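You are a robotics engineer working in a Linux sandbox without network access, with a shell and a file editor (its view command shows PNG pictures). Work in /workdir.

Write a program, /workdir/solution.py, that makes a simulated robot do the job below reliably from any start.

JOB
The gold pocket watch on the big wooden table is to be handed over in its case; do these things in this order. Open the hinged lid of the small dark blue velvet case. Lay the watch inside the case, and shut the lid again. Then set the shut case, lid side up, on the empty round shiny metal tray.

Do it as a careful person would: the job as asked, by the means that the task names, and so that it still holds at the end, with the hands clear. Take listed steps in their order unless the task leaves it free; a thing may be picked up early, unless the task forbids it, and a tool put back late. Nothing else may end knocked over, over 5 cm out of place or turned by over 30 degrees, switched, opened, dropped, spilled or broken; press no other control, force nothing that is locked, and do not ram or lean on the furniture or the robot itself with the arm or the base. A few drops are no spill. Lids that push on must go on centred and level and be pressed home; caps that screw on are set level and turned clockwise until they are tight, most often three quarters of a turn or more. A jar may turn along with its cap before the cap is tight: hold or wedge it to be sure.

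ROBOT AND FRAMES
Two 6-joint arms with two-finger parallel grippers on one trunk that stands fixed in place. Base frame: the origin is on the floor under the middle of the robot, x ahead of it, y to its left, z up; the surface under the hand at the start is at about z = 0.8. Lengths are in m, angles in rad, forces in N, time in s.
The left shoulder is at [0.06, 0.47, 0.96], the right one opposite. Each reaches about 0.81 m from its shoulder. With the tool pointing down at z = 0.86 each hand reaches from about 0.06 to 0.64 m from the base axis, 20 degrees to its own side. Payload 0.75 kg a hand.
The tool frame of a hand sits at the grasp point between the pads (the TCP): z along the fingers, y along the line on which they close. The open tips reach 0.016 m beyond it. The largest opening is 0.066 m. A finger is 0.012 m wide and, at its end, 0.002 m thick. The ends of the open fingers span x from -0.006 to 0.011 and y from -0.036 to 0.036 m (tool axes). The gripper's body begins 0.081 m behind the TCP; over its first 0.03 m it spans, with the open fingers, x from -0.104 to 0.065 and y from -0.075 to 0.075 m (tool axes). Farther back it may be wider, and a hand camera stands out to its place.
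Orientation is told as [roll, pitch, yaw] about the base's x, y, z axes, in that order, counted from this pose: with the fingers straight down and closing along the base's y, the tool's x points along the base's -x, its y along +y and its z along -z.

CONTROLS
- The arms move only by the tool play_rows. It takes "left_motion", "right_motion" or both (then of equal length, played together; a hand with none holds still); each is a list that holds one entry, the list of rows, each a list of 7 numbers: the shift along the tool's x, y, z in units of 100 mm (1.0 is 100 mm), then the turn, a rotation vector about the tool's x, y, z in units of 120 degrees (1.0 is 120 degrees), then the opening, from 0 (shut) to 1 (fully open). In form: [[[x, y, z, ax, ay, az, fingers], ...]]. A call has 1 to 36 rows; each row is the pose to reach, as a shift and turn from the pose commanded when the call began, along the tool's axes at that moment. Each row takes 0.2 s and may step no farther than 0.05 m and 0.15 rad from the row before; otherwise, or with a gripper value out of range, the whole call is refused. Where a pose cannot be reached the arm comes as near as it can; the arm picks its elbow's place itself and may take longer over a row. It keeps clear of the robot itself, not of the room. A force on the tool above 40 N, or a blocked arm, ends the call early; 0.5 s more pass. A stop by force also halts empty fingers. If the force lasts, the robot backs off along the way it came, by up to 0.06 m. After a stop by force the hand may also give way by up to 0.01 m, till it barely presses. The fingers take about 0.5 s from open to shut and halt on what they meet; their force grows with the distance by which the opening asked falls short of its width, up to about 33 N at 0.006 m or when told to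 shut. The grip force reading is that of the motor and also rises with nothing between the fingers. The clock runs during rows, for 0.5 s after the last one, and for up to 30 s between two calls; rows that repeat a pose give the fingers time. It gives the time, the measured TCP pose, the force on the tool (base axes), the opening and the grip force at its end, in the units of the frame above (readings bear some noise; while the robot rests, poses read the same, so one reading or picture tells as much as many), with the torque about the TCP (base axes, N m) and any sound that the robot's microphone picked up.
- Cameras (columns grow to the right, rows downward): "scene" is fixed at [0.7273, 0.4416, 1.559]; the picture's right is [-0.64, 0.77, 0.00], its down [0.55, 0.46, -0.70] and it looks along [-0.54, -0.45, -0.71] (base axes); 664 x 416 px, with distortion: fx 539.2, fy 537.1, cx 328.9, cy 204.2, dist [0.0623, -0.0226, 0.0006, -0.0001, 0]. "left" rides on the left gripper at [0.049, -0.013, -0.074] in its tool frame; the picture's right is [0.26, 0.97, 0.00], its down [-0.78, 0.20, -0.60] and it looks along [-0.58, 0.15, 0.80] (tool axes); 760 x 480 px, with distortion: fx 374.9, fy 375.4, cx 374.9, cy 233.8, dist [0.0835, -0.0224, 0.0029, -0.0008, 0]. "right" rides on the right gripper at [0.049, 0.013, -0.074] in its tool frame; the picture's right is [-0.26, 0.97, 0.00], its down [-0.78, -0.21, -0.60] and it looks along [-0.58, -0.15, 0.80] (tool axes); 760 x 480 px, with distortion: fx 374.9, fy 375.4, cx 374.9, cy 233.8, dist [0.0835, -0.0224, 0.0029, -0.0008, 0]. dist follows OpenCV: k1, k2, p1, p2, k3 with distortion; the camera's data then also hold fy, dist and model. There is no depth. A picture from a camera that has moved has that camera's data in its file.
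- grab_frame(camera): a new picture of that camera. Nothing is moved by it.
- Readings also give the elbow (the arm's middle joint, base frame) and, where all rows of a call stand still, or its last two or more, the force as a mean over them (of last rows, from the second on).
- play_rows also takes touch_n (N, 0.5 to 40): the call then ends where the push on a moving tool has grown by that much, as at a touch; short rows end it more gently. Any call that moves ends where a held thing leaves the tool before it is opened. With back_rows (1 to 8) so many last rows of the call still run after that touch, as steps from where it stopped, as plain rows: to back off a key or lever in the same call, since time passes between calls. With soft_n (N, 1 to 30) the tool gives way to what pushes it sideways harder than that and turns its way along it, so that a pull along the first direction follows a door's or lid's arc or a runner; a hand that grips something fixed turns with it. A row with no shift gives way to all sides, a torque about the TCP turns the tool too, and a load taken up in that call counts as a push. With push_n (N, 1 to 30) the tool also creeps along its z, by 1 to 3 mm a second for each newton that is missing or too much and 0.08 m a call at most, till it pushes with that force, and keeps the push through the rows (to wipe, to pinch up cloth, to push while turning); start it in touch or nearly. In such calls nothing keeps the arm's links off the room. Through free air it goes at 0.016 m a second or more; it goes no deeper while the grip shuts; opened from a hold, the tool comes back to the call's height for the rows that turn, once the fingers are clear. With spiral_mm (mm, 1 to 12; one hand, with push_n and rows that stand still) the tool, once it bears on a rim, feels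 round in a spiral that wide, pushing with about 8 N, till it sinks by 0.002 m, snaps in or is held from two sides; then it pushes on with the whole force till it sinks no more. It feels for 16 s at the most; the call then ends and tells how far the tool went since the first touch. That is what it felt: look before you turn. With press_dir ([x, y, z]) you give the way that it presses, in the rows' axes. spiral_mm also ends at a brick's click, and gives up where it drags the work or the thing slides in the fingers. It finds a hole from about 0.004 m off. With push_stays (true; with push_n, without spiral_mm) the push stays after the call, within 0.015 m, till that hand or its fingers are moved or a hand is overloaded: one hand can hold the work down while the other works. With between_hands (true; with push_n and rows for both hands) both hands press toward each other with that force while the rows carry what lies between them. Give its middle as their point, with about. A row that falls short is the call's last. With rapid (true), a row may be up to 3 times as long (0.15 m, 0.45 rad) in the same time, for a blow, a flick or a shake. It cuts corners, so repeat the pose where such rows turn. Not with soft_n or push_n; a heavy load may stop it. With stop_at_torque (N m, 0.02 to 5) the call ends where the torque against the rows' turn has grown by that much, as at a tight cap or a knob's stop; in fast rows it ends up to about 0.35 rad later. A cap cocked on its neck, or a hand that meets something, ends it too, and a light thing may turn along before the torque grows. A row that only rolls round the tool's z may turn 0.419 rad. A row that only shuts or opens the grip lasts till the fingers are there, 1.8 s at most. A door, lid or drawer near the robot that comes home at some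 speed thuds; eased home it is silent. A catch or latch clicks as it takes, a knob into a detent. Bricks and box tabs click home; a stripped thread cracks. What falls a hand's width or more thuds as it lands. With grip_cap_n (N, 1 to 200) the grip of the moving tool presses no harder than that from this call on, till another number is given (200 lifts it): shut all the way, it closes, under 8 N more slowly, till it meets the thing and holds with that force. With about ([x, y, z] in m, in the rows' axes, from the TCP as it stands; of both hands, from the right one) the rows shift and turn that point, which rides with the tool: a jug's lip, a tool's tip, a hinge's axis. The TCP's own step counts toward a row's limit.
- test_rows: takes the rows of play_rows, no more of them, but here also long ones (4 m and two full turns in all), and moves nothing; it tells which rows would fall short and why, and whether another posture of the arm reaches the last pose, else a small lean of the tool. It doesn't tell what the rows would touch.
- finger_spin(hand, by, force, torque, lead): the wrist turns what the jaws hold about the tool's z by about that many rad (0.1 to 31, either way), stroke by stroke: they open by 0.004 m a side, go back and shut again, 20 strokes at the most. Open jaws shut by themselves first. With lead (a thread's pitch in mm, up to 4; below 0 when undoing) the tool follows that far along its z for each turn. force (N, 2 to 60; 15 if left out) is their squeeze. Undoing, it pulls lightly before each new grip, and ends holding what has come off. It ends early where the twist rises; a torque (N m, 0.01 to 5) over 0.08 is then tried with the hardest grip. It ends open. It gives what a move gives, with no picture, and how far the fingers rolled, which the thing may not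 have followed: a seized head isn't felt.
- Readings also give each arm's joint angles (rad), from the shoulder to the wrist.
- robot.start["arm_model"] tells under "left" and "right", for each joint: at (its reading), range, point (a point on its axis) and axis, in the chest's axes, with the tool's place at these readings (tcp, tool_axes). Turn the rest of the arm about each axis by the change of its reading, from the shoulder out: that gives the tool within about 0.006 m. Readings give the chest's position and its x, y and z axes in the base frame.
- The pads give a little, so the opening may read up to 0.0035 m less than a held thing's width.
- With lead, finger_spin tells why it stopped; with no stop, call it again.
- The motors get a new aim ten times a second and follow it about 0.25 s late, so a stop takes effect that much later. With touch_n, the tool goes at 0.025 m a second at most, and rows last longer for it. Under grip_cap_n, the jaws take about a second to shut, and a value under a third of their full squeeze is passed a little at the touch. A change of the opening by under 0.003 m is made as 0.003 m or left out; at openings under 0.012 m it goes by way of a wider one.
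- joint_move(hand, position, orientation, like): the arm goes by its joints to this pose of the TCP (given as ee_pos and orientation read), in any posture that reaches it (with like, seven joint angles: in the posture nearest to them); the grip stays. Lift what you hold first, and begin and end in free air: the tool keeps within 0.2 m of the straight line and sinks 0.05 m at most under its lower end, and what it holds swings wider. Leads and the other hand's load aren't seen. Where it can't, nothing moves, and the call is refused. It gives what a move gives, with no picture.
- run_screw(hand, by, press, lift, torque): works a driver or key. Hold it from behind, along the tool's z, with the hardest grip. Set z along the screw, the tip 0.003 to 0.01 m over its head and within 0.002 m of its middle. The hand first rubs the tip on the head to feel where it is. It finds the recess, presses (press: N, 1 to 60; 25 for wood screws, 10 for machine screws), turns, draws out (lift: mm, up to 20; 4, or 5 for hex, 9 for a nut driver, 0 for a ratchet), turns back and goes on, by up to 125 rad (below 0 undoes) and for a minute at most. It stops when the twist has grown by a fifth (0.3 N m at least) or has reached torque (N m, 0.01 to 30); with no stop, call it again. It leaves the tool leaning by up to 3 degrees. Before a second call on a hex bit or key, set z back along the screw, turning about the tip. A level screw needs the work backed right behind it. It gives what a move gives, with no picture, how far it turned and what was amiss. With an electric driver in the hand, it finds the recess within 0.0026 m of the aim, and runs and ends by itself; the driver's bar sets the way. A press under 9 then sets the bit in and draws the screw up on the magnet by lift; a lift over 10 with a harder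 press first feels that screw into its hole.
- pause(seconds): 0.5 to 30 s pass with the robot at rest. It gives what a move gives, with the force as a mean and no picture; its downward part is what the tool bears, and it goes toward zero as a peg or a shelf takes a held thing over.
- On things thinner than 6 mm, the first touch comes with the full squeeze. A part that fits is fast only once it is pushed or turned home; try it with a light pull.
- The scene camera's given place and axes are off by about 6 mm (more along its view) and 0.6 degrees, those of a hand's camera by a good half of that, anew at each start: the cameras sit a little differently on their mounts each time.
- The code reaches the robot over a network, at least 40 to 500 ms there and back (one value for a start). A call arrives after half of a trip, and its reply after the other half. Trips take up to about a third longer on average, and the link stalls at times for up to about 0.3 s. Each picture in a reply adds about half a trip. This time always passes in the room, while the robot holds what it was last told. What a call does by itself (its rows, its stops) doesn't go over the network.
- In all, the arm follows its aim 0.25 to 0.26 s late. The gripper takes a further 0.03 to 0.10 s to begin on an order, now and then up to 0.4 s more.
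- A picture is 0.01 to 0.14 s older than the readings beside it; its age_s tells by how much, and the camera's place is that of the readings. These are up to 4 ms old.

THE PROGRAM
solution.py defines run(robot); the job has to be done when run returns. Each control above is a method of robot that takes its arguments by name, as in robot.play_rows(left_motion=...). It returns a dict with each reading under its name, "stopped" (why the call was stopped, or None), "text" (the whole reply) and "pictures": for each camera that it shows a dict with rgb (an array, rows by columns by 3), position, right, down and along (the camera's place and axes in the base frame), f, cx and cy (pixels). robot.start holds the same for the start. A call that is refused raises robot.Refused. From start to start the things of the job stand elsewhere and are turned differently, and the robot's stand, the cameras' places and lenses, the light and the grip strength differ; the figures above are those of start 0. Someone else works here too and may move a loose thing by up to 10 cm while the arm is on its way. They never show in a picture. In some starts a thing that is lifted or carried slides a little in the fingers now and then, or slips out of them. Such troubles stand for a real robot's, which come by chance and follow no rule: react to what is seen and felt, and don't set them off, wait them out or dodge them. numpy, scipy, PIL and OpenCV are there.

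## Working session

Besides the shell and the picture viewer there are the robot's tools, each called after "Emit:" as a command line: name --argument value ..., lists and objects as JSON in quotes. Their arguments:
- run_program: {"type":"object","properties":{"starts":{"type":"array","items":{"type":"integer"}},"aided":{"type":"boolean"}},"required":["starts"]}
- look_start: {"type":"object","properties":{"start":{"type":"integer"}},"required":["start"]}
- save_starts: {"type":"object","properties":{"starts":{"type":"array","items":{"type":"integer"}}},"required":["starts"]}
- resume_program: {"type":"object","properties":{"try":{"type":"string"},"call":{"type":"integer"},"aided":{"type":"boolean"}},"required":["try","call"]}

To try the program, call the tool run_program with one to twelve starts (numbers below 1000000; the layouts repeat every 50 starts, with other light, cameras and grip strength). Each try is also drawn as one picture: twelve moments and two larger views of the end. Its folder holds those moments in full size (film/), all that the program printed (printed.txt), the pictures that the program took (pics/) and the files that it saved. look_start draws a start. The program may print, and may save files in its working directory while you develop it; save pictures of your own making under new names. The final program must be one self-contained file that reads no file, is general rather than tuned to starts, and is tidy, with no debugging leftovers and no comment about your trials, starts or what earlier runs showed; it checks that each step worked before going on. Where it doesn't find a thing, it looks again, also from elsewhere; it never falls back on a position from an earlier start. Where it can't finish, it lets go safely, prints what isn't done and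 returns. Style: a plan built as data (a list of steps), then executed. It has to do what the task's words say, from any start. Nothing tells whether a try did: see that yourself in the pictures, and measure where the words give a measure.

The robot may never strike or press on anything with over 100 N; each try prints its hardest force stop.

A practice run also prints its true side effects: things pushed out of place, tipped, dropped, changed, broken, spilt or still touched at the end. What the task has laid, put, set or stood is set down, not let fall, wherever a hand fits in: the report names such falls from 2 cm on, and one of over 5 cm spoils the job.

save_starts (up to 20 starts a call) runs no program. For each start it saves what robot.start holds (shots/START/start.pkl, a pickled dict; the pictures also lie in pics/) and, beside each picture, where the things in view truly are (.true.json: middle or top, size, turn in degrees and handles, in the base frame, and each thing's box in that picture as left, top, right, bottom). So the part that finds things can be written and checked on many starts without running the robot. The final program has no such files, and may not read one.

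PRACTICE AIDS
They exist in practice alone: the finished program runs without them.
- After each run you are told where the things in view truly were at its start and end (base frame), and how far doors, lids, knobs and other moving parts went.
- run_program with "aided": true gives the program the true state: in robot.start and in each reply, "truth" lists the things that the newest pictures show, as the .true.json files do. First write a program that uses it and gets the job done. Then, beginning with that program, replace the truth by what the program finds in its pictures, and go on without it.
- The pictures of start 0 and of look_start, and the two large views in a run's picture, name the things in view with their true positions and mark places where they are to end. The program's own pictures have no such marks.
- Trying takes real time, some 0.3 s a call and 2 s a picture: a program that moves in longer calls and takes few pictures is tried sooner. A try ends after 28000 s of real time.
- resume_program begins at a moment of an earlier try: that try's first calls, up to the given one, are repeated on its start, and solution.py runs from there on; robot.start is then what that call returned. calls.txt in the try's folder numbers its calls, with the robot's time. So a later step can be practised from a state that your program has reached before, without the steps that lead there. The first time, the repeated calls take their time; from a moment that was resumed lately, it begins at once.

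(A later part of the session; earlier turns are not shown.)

```bash
cd /workdir && ls && wc -l src/* && cat src/b_arm.py
```

```text
an.py
an10.py
an11.py
an12.py
an13.py
an14.py
an15.py
an16.py
an2.py
an3.py
an4.py
an5.py
an6.py
an7.py
an8.py
an9.py
audit.py
build.sh
c1.py
c2.py
c3.py
c4.py
dist.py
e1.py
e2.py
e3.py
e4.py
ed.py
f1.py
f2.py
f3.py
f4.py
fingfit.py
lg.py
lib0.py
m1.py
m2.py
m3.py
mont.py
old
pert.py
pics
r1.py
reg.py
rp.py
runs
shots
solution.py
src
start0
summ.py
t1.py
t10.py
t11.py
t2.py
t3.py
t4.py
t5.py
t6.py
t7.py
t8.py
t9.py
tr.py
trace.txt
v
vis0.py
w1.py
w2.py
   245 src/a_base.py
   277 src/b_arm.py
   536 src/c_see.py
   279 src/d_plan.py
   610 src/e_job.py
    38 src/x_exp1.py
    50 src/x_exp2.py
    19 src/x_exp3.py
   109 src/z_dev.py
  2163 total
# ---------------------------------------------------------------- the arms

class Arm:
    """Kinematics and motion of one arm, in the true frame as far as the belief knows it.

    Each joint stands still within a band of commands round its angle. The band is tracked,
    and commands are given at that edge of it toward which the joint is to move.
    """

    # Near its full stretch, the joints' friction reads as a force that stops the arm.
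    EASY_REACH, LONGEST_REACH = 0.568, 0.595

    def __init__(self, robot, side, belief):
        self.robot, self.side, self.belief = robot, side, belief
        start = robot.start
        model = start["arm_model"][side]
        chest = Pose(start["chest position"], np.array(start["chest axes"]).T)
        self.zero = np.array(model["at"])[JOINTS]
        self.limits = np.array(model["range"])[JOINTS]
        self.points = chest.apply(np.array(model["point"])[JOINTS])
        self.axes = np.array(model["axis"])[JOINTS] @ chest.R.T
        self.axes /= norm(self.axes, axis=1)[:, None]
        tool_axes = Rotation.from_matrix(np.array(model["tool_axes"]).T).as_matrix()
        self.tool_zero = chest @ Pose(model["tcp"], tool_axes)

        self.shoulder, elbow, wrist = self.points[[1, 2, 4]]
        self.upper_arm, self.forearm = norm(elbow - self.shoulder), norm(wrist - elbow)
        self.hand = norm(self.tool_zero.p - wrist)
        outward = np.cross(self.axes[1], UP)
        self.crook = np.arctan2((elbow - self.shoulder) @ outward, (elbow - self.shoulder) @ UP) - self.zero[1]

        self.band_error = np.zeros((2, 6))
        self.opening = FULL_OPENING
        self.q = self.zero
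        self.take_readings(start)
        self.command = self.q + self.band(self.q).mean(axis=0)
        self.given_mount = self.read_pose.inverse() @ camera_pose(start["pictures"][side])
        # The given place of the camera holds until more than this share of the fingers' outline fits another.
        self.mount, self.mount_share = self.given_mount, 0.5

    # -- kinematics

    def chain(self, q):
        """The tool's pose by the readings' model, its Jacobian, and the joints' places."""
        axes, points = np.empty((6, 3)), np.empty((6, 3))
        rotation, shift = np.eye(3), np.zeros(3)
        for k in range(6):
            axes[k], points[k] = rotation @ self.axes[k], rotation @ self.points[k] + shift
            rotation = rotation @ turn(self.axes[k] * (q[k] - self.zero[k]))
            shift = points[k] - rotation @ self.points[k]
        tool = Pose(shift, rotation) @ self.tool_zero
        return tool, np.vstack([np.cross(axes, tool.p - points).T, axes.T]), points

    @staticmethod
    def error_map(tool, jacobian):
        """How the arm's block of the belief shifts and turns the tool."""
        blank = np.zeros((3, 3))
        return np.hstack([jacobian, np.r_[np.eye(3), blank], np.r_[tool.R, blank], np.eye(6)])

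    def pose_at(self, q):
        tool, jacobian, _ = self.chain(q)
        return tool.nudged(self.error_map(tool, jacobian) @ self.belief[self.side])

    @property
    def pose(self):
        return self.pose_at(self.q)

    @property
    def stance(self):
        return stance_of(self.pose)

    def solve(self, goal, seed, true=True):
        """Joint angles near the seed that reach the goal, or None."""
        q = np.array(seed, float)
        for _ in range(30):
            tool, jacobian, _ = self.chain(q)
            if true:
                tool = tool.nudged(self.error_map(tool, jacobian) @ self.belief[self.side])
            miss = tool.twist_to(goal)
            if np.abs(miss).max() < 3e-5:
                return q
            step = np.linalg.solve(jacobian.T @ jacobian + 1e-5 * np.eye(6), jacobian.T @ miss)
            q += step * min(1.0, 0.5 / np.abs(step).max())
        return None

    def wrists(self, stances):
        """Where the wrist is for these stances, seen from the shoulder."""
        to_wrist = stance_axes(stances) @ (-TIP - [0.0, 0.0, self.hand])
        return stances[..., :3] + to_wrist - self.shoulder - self.belief[self.side][6:9]

    def postures(self, stances):
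        """Joint angles for an array of stances, with the elbow up and the forearm unflipped."""
        axes, wrists = stance_axes(stances), self.wrists(stances)
        closing, pointing = axes[..., 1], axes[..., 2]
        bearing = np.arctan2(wrists[..., 1], wrists[..., 0])
        cosine = (dot(wrists, wrists) - self.upper_arm ** 2 - self.forearm ** 2) / (2 * self.upper_arm * self.forearm)
        bend = np.arccos(np.clip(cosine, -1, 1))
        upper = (np.arctan2(norm(wrists[..., :2], axis=-1), wrists[..., 2])
                 - np.arctan2(self.forearm * np.sin(bend), self.upper_arm + self.forearm * np.cos(bend)))
        aside = vectors(-np.sin(bearing), np.cos(bearing), 0.0)
        along = vectors(np.cos(bearing) * np.sin(upper + bend), np.sin(bearing) * np.sin(upper + bend),
                        np.cos(upper + bend))
        under = np.cross(aside, along)
        roll = np.arctan2(dot(pointing, aside), dot(pointing, under))
        pitch_axis = np.cos(roll)[..., None] * aside - np.sin(roll)[..., None] * under
        spin = np.arctan2(dot(closing, np.cross(pointing, pitch_axis)), dot(closing, pitch_axis))
        mirror = np.sign(self.axes[0, 2])
        angles = vectors(mirror * bearing, upper - self.crook, bend + self.crook, mirror * roll,
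                         np.arccos(np.clip(dot(pointing, along), -1, 1)), mirror * spin)
        return angles - self.belief[self.side][:6]

    def strain(self, stances):
        """A cost that grows toward the limits of the arm, and is infinite beyond them."""
        q = self.postures(stances)
        room = vectors((self.LONGEST_REACH - norm(self.wrists(stances), axis=-1)) / 0.05,
                       (self.limits[1, 1] - 0.04 - q[..., 1]) / 0.1,
                       (self.limits[2, 1] - 0.3 - q[..., 2]) / 0.3,
                       (1.6 - np.abs(q[..., 3])) / 0.6,
                       (q[..., 4] - 0.35) / 0.4,
                       (self.limits[4, 1] - 0.1 - q[..., 4]) / 0.2,
                       (self.limits[5, 1] - 0.15 - np.abs(q[..., 5])) / 0.4)
        return np.where(room.min(axis=-1) < 0, np.inf, np.maximum(1 - room, 0) ** 2 @ [5, 1, 1, 1, 1, 1, 1])

    def within_reach(self, stance):
        """The stance, drawn toward the shoulder as far as the arm needs it; high up, as is easy for it."""
        wrist = self.wrists(stance)
        reach = np.interp(stance[2] - TABLE, [0.06, 0.12], [self.LONGEST_REACH - 0.002, self.EASY_REACH])
        span = np.sqrt(reach ** 2 - wrist[2] ** 2)
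        return stance - np.r_[wrist[:2] * max(0.0, 1 - span / norm(wrist[:2])), 0, 0, 0]

    def track(self, poses):
        """The joint angles along a run of poses."""
        postures, q = [], self.q
        for pose in poses:
            q = self.solve(pose, q)
            if q is None or q[2] < self.crook + 0.1 or np.any(np.abs(q - self.limits.T).min(axis=0) < 0.02) \
                    or np.any((q < self.limits[:, 0]) | (q > self.limits[:, 1])):
                raise Setback(f"the {self.side} arm cannot reach along its path")
            postures.append(q)
        return postures

    # -- the joints' dead band

    def band(self, q):
        """How far the command leads each joint when it moves down (first row) or up (second)."""
        tool, jacobian, points = self.chain(q)
        reach = norm((points[4] - self.shoulder)[:2])
        roll, pitch = np.cross(UP, jacobian[3:, 3:5].T) @ tool.R[:, 2]      # the levers of the hand's weight
        half = np.array([0.003, 0.030 * reach + 0.0055, 0.007, 0.002 + 0.003 * abs(roll), 0.004, 0.003])
        middle = np.array([0.0, 0.003 - 0.057 * reach, -0.0062, 0.008 * roll, 0.0043 * pitch, 0.0])
        return np.array([middle - half, middle + half]) + self.band_error

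    def learn_band(self, before, direction):
        """A joint that has moved rests at an edge of its band; one that has not, short of it."""
        surprise = self.command - self.q - self.band(self.q)[(direction > 0).astype(int), range(6)]
        travel = (self.q - before) * direction
        for k in np.flatnonzero(direction):
            edge = int(direction[k] > 0)
            if travel[k] > 0.0006:
                self.band_error[[edge, 1 - edge], k] += np.array([0.35, 0.2]) * surprise[k]
            else:
                self.band_error[edge, k] += direction[k] * min(abs(surprise[k]), 0.002)
        most = np.array([0.006, 0.012, 0.008, 0.02, 0.012, 0.012])
        self.band_error = np.clip(self.band_error, -most, most)

    # -- moving

    def take_readings(self, reply):
        side = self.side
        axes = Rotation.from_euler("xyz", reply[side + "_orientation"]).as_matrix() @ POINTING_DOWN
        self.read_pose = Pose(reply[side + "_ee_pos"], axes)
        self.width = reply[side + "_grip_width"]
        rough = np.array(reply[side + "_joint angles"])[JOINTS]
        exact = self.solve(self.read_pose, rough, true=False)
        q = rough if exact is None or np.abs(exact - rough).max() > 0.01 else exact
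        self.belief.arm_moved(side, norm(q - self.q) / 0.7)
        self.q = q

    def order(self, control, **arguments):
        """Calls one of the robot's controls and tells why it was stopped, if it was."""
        try:
            reply = control(**arguments)
        except self.robot.Refused as refusal:
            raise Setback(f"the {self.side} arm refused: {refusal}") from None
        self.take_readings(reply)
        return reply["stopped"]

    def swing(self, command):
        """A move by the joints, after which the commanded pose is known exactly."""
        tool = self.chain(command)[0]
        angles = Rotation.from_matrix(tool.R @ POINTING_DOWN).as_euler("xyz")
        self.order(self.robot.joint_move, hand=self.side, position=tool.p.tolist(),
                   orientation=angles.tolist(), like=np.insert(command, 2, 0.0).tolist())
        self.command = command

    def timed(self, postures, speed):
        """One posture a row along a path, easing in and out."""
        path = np.array([self.q] + list(postures))
        tools = [self.chain(q)[0] for q in path]
        twists = np.array([a.twist_to(b) for a, b in zip(tools, tools[1:])])
        rows = np.max([norm(twists[:, :3], axis=1) / (0.2 * speed),
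                       norm(twists[:, 3:], axis=1) / min(0.125, 1.6 * speed),
                       np.abs(np.diff(path, axis=0)).max(axis=1) / 0.16], axis=0)
        along = np.r_[0.0, np.cumsum(rows + 1e-9)]
        count = int(along[-1]) + 3
        pace = np.minimum(np.minimum(np.arange(1, count + 1) / 2, np.arange(count, 0, -1) / 3), 1.0)
        marks = np.cumsum(pace) / pace.sum() * along[-1]
        return np.array([np.interp(marks, along, joint) for joint in path.T]).T

    def commands_for(self, postures):
        """The commands that lead through the postures, and the way that each joint last went.

        The first command only takes up the bands.
        """
        direction, last, commands = np.zeros(6), self.q.copy(), []
        resting = self.command - self.q - self.band(self.q).mean(axis=0)
        for q in postures:
            moving = np.abs(q - last) > 0.0006
            direction = np.where(moving, np.sign(q - last), direction)
            last = np.where(moving, q, last)
            for posture in [q] if commands else [self.q, q]:
                low, high = self.band(posture)
                commands.append(posture + np.select([direction > 0, direction < 0], [high, low],
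                                                    (low + high) / 2 + resting))
        return commands, direction

    def play(self, commands, **options):
        """Sends commands as rows, in as many calls as it takes."""
        commands = list(commands)
        while commands:
            command, rows = self.command, []
            origin = last = self.chain(command)[0]
            while commands and len(rows) < 36:
                tool = self.chain(commands[0])[0]
                twist, step = last.twist_to(tool), origin.inverse() @ tool
                if norm(twist[:3]) > 0.049 or norm(twist[3:]) > 0.147:
                    commands.insert(0, (command + commands[0]) / 2)
                    continue
                if norm(turn_of(step.R)) > 2.9:
                    break
                rows.append([*(step.p / 0.1), *(turn_of(step.R) / np.radians(120)), self.opening / FULL_OPENING])
                command, last = commands.pop(0), tool
            stopped = self.order(self.robot.play_rows, **{self.side + "_motion": [np.array(rows).tolist()]}, **options)
            self.command = command
            if stopped:
                self.command = self.q + self.band(self.q).mean(axis=0)
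                self.swing(self.command)
                raise Setback(f"the {self.side} arm was stopped: {stopped}")

    def run(self, postures, speed, free=True):
        """Moves through postures; only a move that touches nothing tells about the bands."""
        before = self.q
        commands, direction = self.commands_for(self.timed(postures, speed))
        self.play(commands + commands[-1:])
        if free and np.abs(self.q - postures[-1]).max() < 0.028:
            self.learn_band(before, direction)

    def follow(self, poses, speed, free=True):
        self.run(self.track(poses), speed, free)

    def slide(self, goal, speed=0.1, free=True):
        """A straight move."""
        self.follow(line(self.pose, goal), speed, free)

    def grip(self, opening, force=200):
        """Sets the fingers while the arm holds still."""
        self.opening = opening
        self.play([self.command] * 3, grip_cap_n=force)

    def take(self, width, force):
        """Shuts the fingers, and tells whether they have come to rest on something that wide."""
        self.grip(0.0, force)
        if self.width > width + 0.002:
            self.grip(0.0, 1.6 * force)
        return -0.0045 < self.width - width < 0.002
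```

```bash
cd /workdir && cat src/d_plan.py
```

```text
# ---------------------------------------------------------------- how the things are taken

def case_grips():
    """Across the base, beside the tab, with the hand upright or leaning away from the tab."""
    grips = []
    for end in (-1, 1):
        for away in np.radians([0, 12, 24, 36]):
            for camera_side, flare in ((1, 0.33), (-1, 0.2)):
                if camera_side > 0 or away < 0.45:
                    aside = 0.017 + 0.02 * np.tan(max(flare - away, 0.0))
                    grips.append([0.0, end * aside, 0.005 + 0.005 * np.sin(away),
                                  end * camera_side * np.pi / 2, camera_side * away])
    return np.array(grips)


def watch_grips():
    """Over the middle, with the pads reaching under the widest part and clear of the bow."""
    grips = []
    for heading in np.radians([0, 27, 53, 127, 153, 180, -153, -127, -53, -27]):
        for lean in np.radians([8, 18, 28]):
            height = 0.001 + 0.005 * np.sin(lean)
            behind = (WATCH_HEIGHT / 2 - height) * np.tan(lean)
            grips.append([-behind * np.cos(heading), -behind * np.sin(heading), height, heading, lean])
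    return np.array(grips)


# The stages are heights at which the hand stops to look; the highest hold is that of the fingertips on the load.
Load = namedtuple("Load", "name width opening force grips stages highest_hold outline")
CASE = Load("case", width=2 * CASE_HALF[0], opening=FULL_OPENING, force=28, grips=case_grips(),
            stages=(0.07, 0.04), highest_hold=0.017, outline=CaseModel.BASE[:300:15])
WATCH = Load("watch", width=2 * WATCH_RADIUS, opening=0.06, force=20, grips=watch_grips(),
             stages=(0.055, 0.02), highest_hold=WATCH_HEIGHT, outline=np.r_[circle(0.03, 0.0, 8), [1.2 * BOW]])
RADII = {"case": 0.054, "watch": 0.032, "tray": TRAY_RADIUS}

CRUISE = TABLE + 0.12       # of the empty fingertips
CARRY = TABLE + 0.036       # of the underside of a load
TAB_OPENING = 0.034
TAB_LEAN = np.radians(28)
LID_STROKE = np.radians(56)


def tab_pinch(lowest):
    """The tool's pose on the tab, in the shut lid's frame, for a stroke that goes down to that angle."""
    lean = TAB_LEAN + max(lowest, 0.0)
    return stance_pose([CASE_HALF[0] + 0.002 + 0.005 * abs(np.cos(lean)), 0.0,
                        TAB[2] - 0.003 * np.cos(lean), 0.0, lean])


LID_STANCES = np.array([stance_of(lid_frame(lowest + swing) @ tab_pinch(lowest).backed(distance))
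                        for lowest in (0.0, LID_OPEN / 2) for swing in (0.0, LID_OPEN / 2) for distance in (0.0, 0.03)])
LAYING_STANCES = np.array([[0.0, 0.0, CARRY - TABLE, heading, 0.14] for heading in (-0.15, 0.15)])


def way_into_case(watch, aim):
    """The watch's next stop on its way down; toward its low side, if an edge of it has caught on the rim."""
    highest_edge = watch.p[2] + WATCH_RADIUS * np.sin(watch.tilt)
    if watch.tilt > 0.04 and abs(highest_edge - TABLE - BASE_HEIGHT) < 0.002:
        return np.r_[aim[:2] + 0.002 * watch.R[:2, 2] / np.sin(watch.tilt), watch.p[2] - 0.002]
    return np.r_[aim[:2], max(aim[2], watch.p[2] - 0.01)]


def hand_points(opening):
    """Points on the fingers and under the gripper's body, in the tool frame."""
    body = vectors(np.linspace(-0.104, 0.065, 8)[:, None], np.linspace(-0.075, 0.075, 7), -0.081).reshape(-1, 3)
    return np.r_[finger_wedge(opening, -1, 5), finger_wedge(opening, 1, 5), body, [[0.055, 0.0, -0.068]]]


# ---------------------------------------------------------------- the table top

def disc(radius):
    return cv2.getStructuringElement(cv2.MORPH_ELLIPSE, (2 * round(radius / Table.CELL) + 1,) * 2)


class Table:
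    """Which parts of the table are bare, and how high the things on the others stand.

    Things that are clear, or coloured like the wood, show by their outlines alone.
    """

    CELL = 0.0025

    def __init__(self, belief, found):
        self.belief, self.found = belief, found
        self.points = table_grid(self.CELL)
        self.bare = np.zeros(self.points.shape[:2], bool)
        self.outlines = np.zeros_like(self.bare)
        self.clutter = np.zeros(self.bare.shape, np.float32)
        self.edge = 0.0

    def cells(self, points):
        cells = np.round((points[..., :2] - GRID_CORNER) / self.CELL).astype(int)
        cells = np.clip(cells, 0, np.array(self.bare.shape) - 1)
        return cells[..., 0], cells[..., 1]

    def survey(self, view):
        """What a thing of the job hides counts as bare; what has never shown, as cluttered."""
        _, colours, in_view = view.from_above(self.belief, 0.0, self.CELL)
        for name in self.found:
            for body in MODELS[name].bodies(self.belief[name]):
                view.hide(view.pixels(self.belief, body), 9)
        shown = view.shows(view.pixels(self.belief, self.points))
        colours = cv2.GaussianBlur(colours, (0, 0), 1.0)
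        red, blue = redness(colours), blueness(colours)
        wooden = (red > 0.2) & (red + 0.6 * blue > 0.07) & (blue < 0)
        wooden &= colours[..., 0] > 0.5 * np.median(colours[..., 0][wooden & in_view].tolist() or [0])
        self.bare = np.where(shown, wooden, self.bare | in_view)

        solid = cv2.morphologyEx(self.bare.astype(np.uint8), cv2.MORPH_OPEN, disc(0.02))
        middle = solid[:, np.abs(self.points[0, :, 1]) < 0.3]
        self.edge = self.points[int(np.median(middle.argmax(axis=0))), 0, 0]
        on_table = self.points[..., 0] > self.edge + 0.02
        slope = norm(np.gradient(np.log(colours + 20), axis=(0, 1)), axis=0).max(axis=-1)
        sharp = (cv2.blur(np.float32(slope > 0.11), (7, 7)) > 0.25) & (slope > 0.11) & on_table
        self.outlines = np.where(cv2.erode(np.uint8(shown), disc(0.008)), sharp, self.outlines)
        covered = np.uint8(~self.bare & on_table)
        covered = cv2.morphologyEx(cv2.morphologyEx(covered, cv2.MORPH_OPEN, disc(0.003)), cv2.MORPH_CLOSE, disc(0.015))
        large = cv2.morphologyEx(covered, cv2.MORPH_OPEN, disc(0.045))
        crowded = cv2.morphologyEx(large, cv2.MORPH_CLOSE, disc(0.08))
        self.clutter = np.maximum(0.04 * covered, 0.09 * crowded).astype(np.float32)

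    def heights(self, without):
        heights = self.clutter.copy()

        def paint(onto, body):
            corners = cv2.convexHull(np.int32(vectors(*self.cells(body)[::-1])))
            return cv2.fillConvexPoly(onto, corners, float(body[:, 2].max() - TABLE + 0.003))

        for name in self.found - set(without):
            for number, body in enumerate(MODELS[name].bodies(self.belief[name])):
                layer = paint(np.zeros_like(heights), body)
                if (name, number) == ("case", 0):
                    inside = CASE_HALF - CASE_WALL
                    paint(layer, self.belief.pose(name).apply(rounded_box([*-inside, 0], [*inside, 0.003], 0.001, 8)))
                heights = np.maximum(heights, layer)
        return heights

    def clash(self, stances, points, *without):
        """A cost for how deep the tool's points dip into the things on the table, or come near them."""
        heights = self.heights(without)
        spots = np.float32((points - TIP) @ np.swapaxes(stance_axes(stances), -1, -2) + stances[..., None, :3])
        cells = self.cells(spots)
        return sum(weight * np.maximum(TABLE + cv2.dilate(heights, disc(margin))[cells] - spots[..., 2], 0).max(axis=-1)
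                   for margin, weight in ((0.003, 400), (0.015, 60)))

    def free_places(self, name):
        """Places where a thing may be put down, with a cost for nearness to others and to the edge."""
        spots = vectors(np.arange(0.26, 0.53, 0.02)[:, None], np.arange(-0.34, 0.35, 0.02), TABLE).reshape(-1, 3)

        def room(free):
            return self.CELL * cv2.distanceTransform(np.uint8(free), cv2.DIST_L2, 3)[self.cells(spots)] - RADII[name]

        clearance = room((self.heights([name]) == 0) & (self.points[..., 0] > self.edge + 0.005))
        costs = 2 * np.maximum(1 - clearance / 0.05, 0) ** 2 + 4 * np.clip(1 - room(~self.outlines) / 0.03, 0, 1)
        spots, costs, yaws = spots[clearance > 0.006], costs[clearance > 0.006], np.radians(np.arange(0, 360, 20))
        return np.c_[np.repeat(spots, len(yaws), axis=0), np.tile(yaws, len(spots))], np.repeat(costs, len(yaws))


# ---------------------------------------------------------------- choosing hands, grips, places and ways

Move = namedtuple("Move", "cost arm grip place final")


class Planner:
    """A goal is a function of an arm and grips that gives places, and a cost for each place and grip."""

    RELAY = 3.0

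    def __init__(self, belief, arms, table):
        self.belief, self.arms, self.table = belief, arms, table

    def holding_costs(self, arm, load, places, grips, *without):
        stances = placed(places[:, None], grips)
        costs = np.maximum(arm.strain(stances), arm.strain(backed(stances, 0.045))) + 0.5 * grips[:, 4] ** 2
        within = np.isfinite(costs)
        costs[within] += self.table.clash(stances[within], hand_points(load.opening), load.name, *without)
        return costs

    def working_costs(self, arm, places, stances):
        """The cost of taking all these stances at a case at each of these places."""
        stances = placed(places[:, None], stances)
        costs = 1.5 * arm.strain(stances).max(axis=1)
        within = np.isfinite(costs)
        costs[within] += self.table.clash(stances[within], hand_points(TAB_OPENING), "case").max(axis=1)
        return costs

    def bench_costs(self, places):
        """How bad these places of the case are for working its lid and laying the watch in."""
        stances = np.r_[LID_STANCES, LAYING_STANCES]
        costs = np.min([self.working_costs(arm, places, stances) for arm in self.arms], axis=0)
        lids = placed(places, np.array([-0.045, 0.0, 0.0, 0.0, 0.0]))
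        return costs + 12 * np.maximum(1 - norm(lids[:, :2] - self.belief["watch"][:2], axis=1) / 0.07, 0)

    def to_bench(self, arm, grips):
        places, crowding = self.table.free_places("case")
        return places, self.holding_costs(arm, CASE, places, grips) + (crowding + self.bench_costs(places))[:, None]

    def to_table(self, load, onward=0.0):
        """The goal of putting a thing on any free place, with a further cost for each."""
        places, crowding = self.table.free_places(load.name)
        return lambda arm, grips: (places, self.holding_costs(arm, load, places, grips) + (crowding + onward)[:, None])

    def to_tray(self, arm, grips):
        yaws = np.radians(np.arange(0, 360, 15))
        shifts = np.repeat(np.r_[np.zeros((1, 3)), circle(0.012, 0.0, 8)], len(yaws), axis=0)
        places = np.c_[self.belief["tray"][:3] + TRAY_FLOOR * UP + shifts, np.resize(yaws, len(shifts))]
        return places, self.holding_costs(arm, CASE, places, grips, "tray") + 60 * norm(shifts, axis=1)[:, None]

    def into_case(self, arm, grips):
        """The bow and the fingers both need the room at the ends; the hand has to clear the lid."""
        skews = np.radians(np.arange(-30, 31, 3))
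        bows = np.r_[skews + np.pi / 2, skews - np.pi / 2]
        inside = vectors(0.0, -0.002 * np.sign(bows), CASE_FLOOR, bows, 0.0)
        places = placed(self.belief.place("case"), inside)[:, :4]
        twist = np.abs(wrap(bows[:, None] + grips[:, 3]))
        awkward = 6 * twist ** 2 + 8 * np.maximum(0.5 * twist - grips[:, 4], 0)
        awkward[(twist >= 0.42) | (grips[:, 4] <= 0.03)] = np.inf
        costs = awkward + self.holding_costs(arm, WATCH, places, grips, "case")
        return places, costs + arm.strain(raised(placed(places[:, None], grips), 0.03))

    def by_relay(self, load, goal):
        """The goal of putting a thing down where the next grip takes it to the true goal."""
        places = self.table.free_places(load.name)[0]
        onward = np.full(len(places), 50.0)
        for arm in self.arms:
            ends = goal(arm, load.grips)[1].min(axis=0, initial=np.inf)
            able = np.isfinite(ends)
            costs = self.holding_costs(arm, load, places, load.grips[able]) + ends[able]
            onward = np.minimum(onward, costs.min(axis=1, initial=np.inf))
        return self.to_table(load, onward + self.RELAY)

    def best_move(self, load, goal, starts, relay=True):
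        """The cheapest move to a goal, or on the way to it. A start is an arm, grips and their costs."""
        source = self.belief.place(load.name)

        def best_for(aim):
            moves = [Move(np.inf, None, None, None, False)]
            for arm, grips, start_costs in starts:
                able = np.isfinite(start_costs)
                places, costs = aim(arm, grips[able])
                way = 3 * norm(places[:, :2] - source[:2], axis=1) + 0.15 * np.abs(wrap(places[:, 3] - source[3]))
                costs = costs + start_costs[able] + way[:, None]
                if costs.size:
                    place, grip = np.unravel_index(costs.argmin(), costs.shape)
                    moves.append(Move(costs[place, grip], arm, grips[able][grip], places[place], aim is goal))
            return min(moves, key=lambda move: move.cost)

        move = best_for(goal)
        if relay and move.cost > self.RELAY:
            move = min(move, best_for(self.by_relay(load, goal)), key=lambda move: move.cost)
        return move

    def route(self, arm, start, end, points, name):
        """Stances along a low way between two stances, round what stands on the table if need be."""
        vias = vectors(np.arange(0.22, 0.56, 0.04)[:, None], np.arange(-0.4, 0.41, 0.04)).reshape(-1, 2)
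        detours = norm(vias - start[:2], axis=1) + norm(vias - end[:2], axis=1) - norm(end[:2] - start[:2])
        vias = np.r_[[(start[:2] + end[:2]) / 2], vias[detours < 0.22]]
        swing = wrap(end[3] - start[3])
        corners, extras = [], []
        for lift in (0.0, 0.03, 0.075):
            for spin in (swing, swing - np.copysign(2 * np.pi, swing)):
                for early in (0.1, 0.5, 0.9):
                    last = np.r_[end[:3], start[3] + spin, end[4]]
                    between = raised(start + early * (last - start), lift)
                    corners += [[raised(start, lift), np.r_[via, between[2:]], raised(last, lift)] for via in vias]
                    extras += [100 * lift + 0.2 * abs(spin) + 0.1 * abs(early - 0.5)] * len(vias)
        corners, share = np.array(corners), np.linspace(0, 1, 13)[:, None]
        legs = np.diff(corners, axis=1)
        paths = np.concatenate([corners[:, [k]] + share[k:] * legs[:, [k]] for k in (0, 1)], axis=1)
        steps = norm(np.diff(paths[..., :4] * [1, 1, 1, 0.05], axis=1), axis=-1)
        over_edge = np.maximum(self.table.edge + 0.05 - paths[..., 0], 0).mean(axis=1)
        costs = extras + 4 * steps.sum(axis=1) + arm.strain(paths).mean(axis=1) + 100 * over_edge
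        costs[np.abs(np.diff(arm.postures(paths)[..., 5], axis=1)).max(axis=1) > 2] = np.inf
        within = np.isfinite(costs)
        if not within.any():
            raise Setback(f"the {arm.side} arm has no way to carry the {name}")
        costs[within] += (self.table.clash(paths[within, 1:], points, name) * steps[within]).sum(axis=1) / 0.03
        return np.r_[[start], paths[costs.argmin()], [end]]
```

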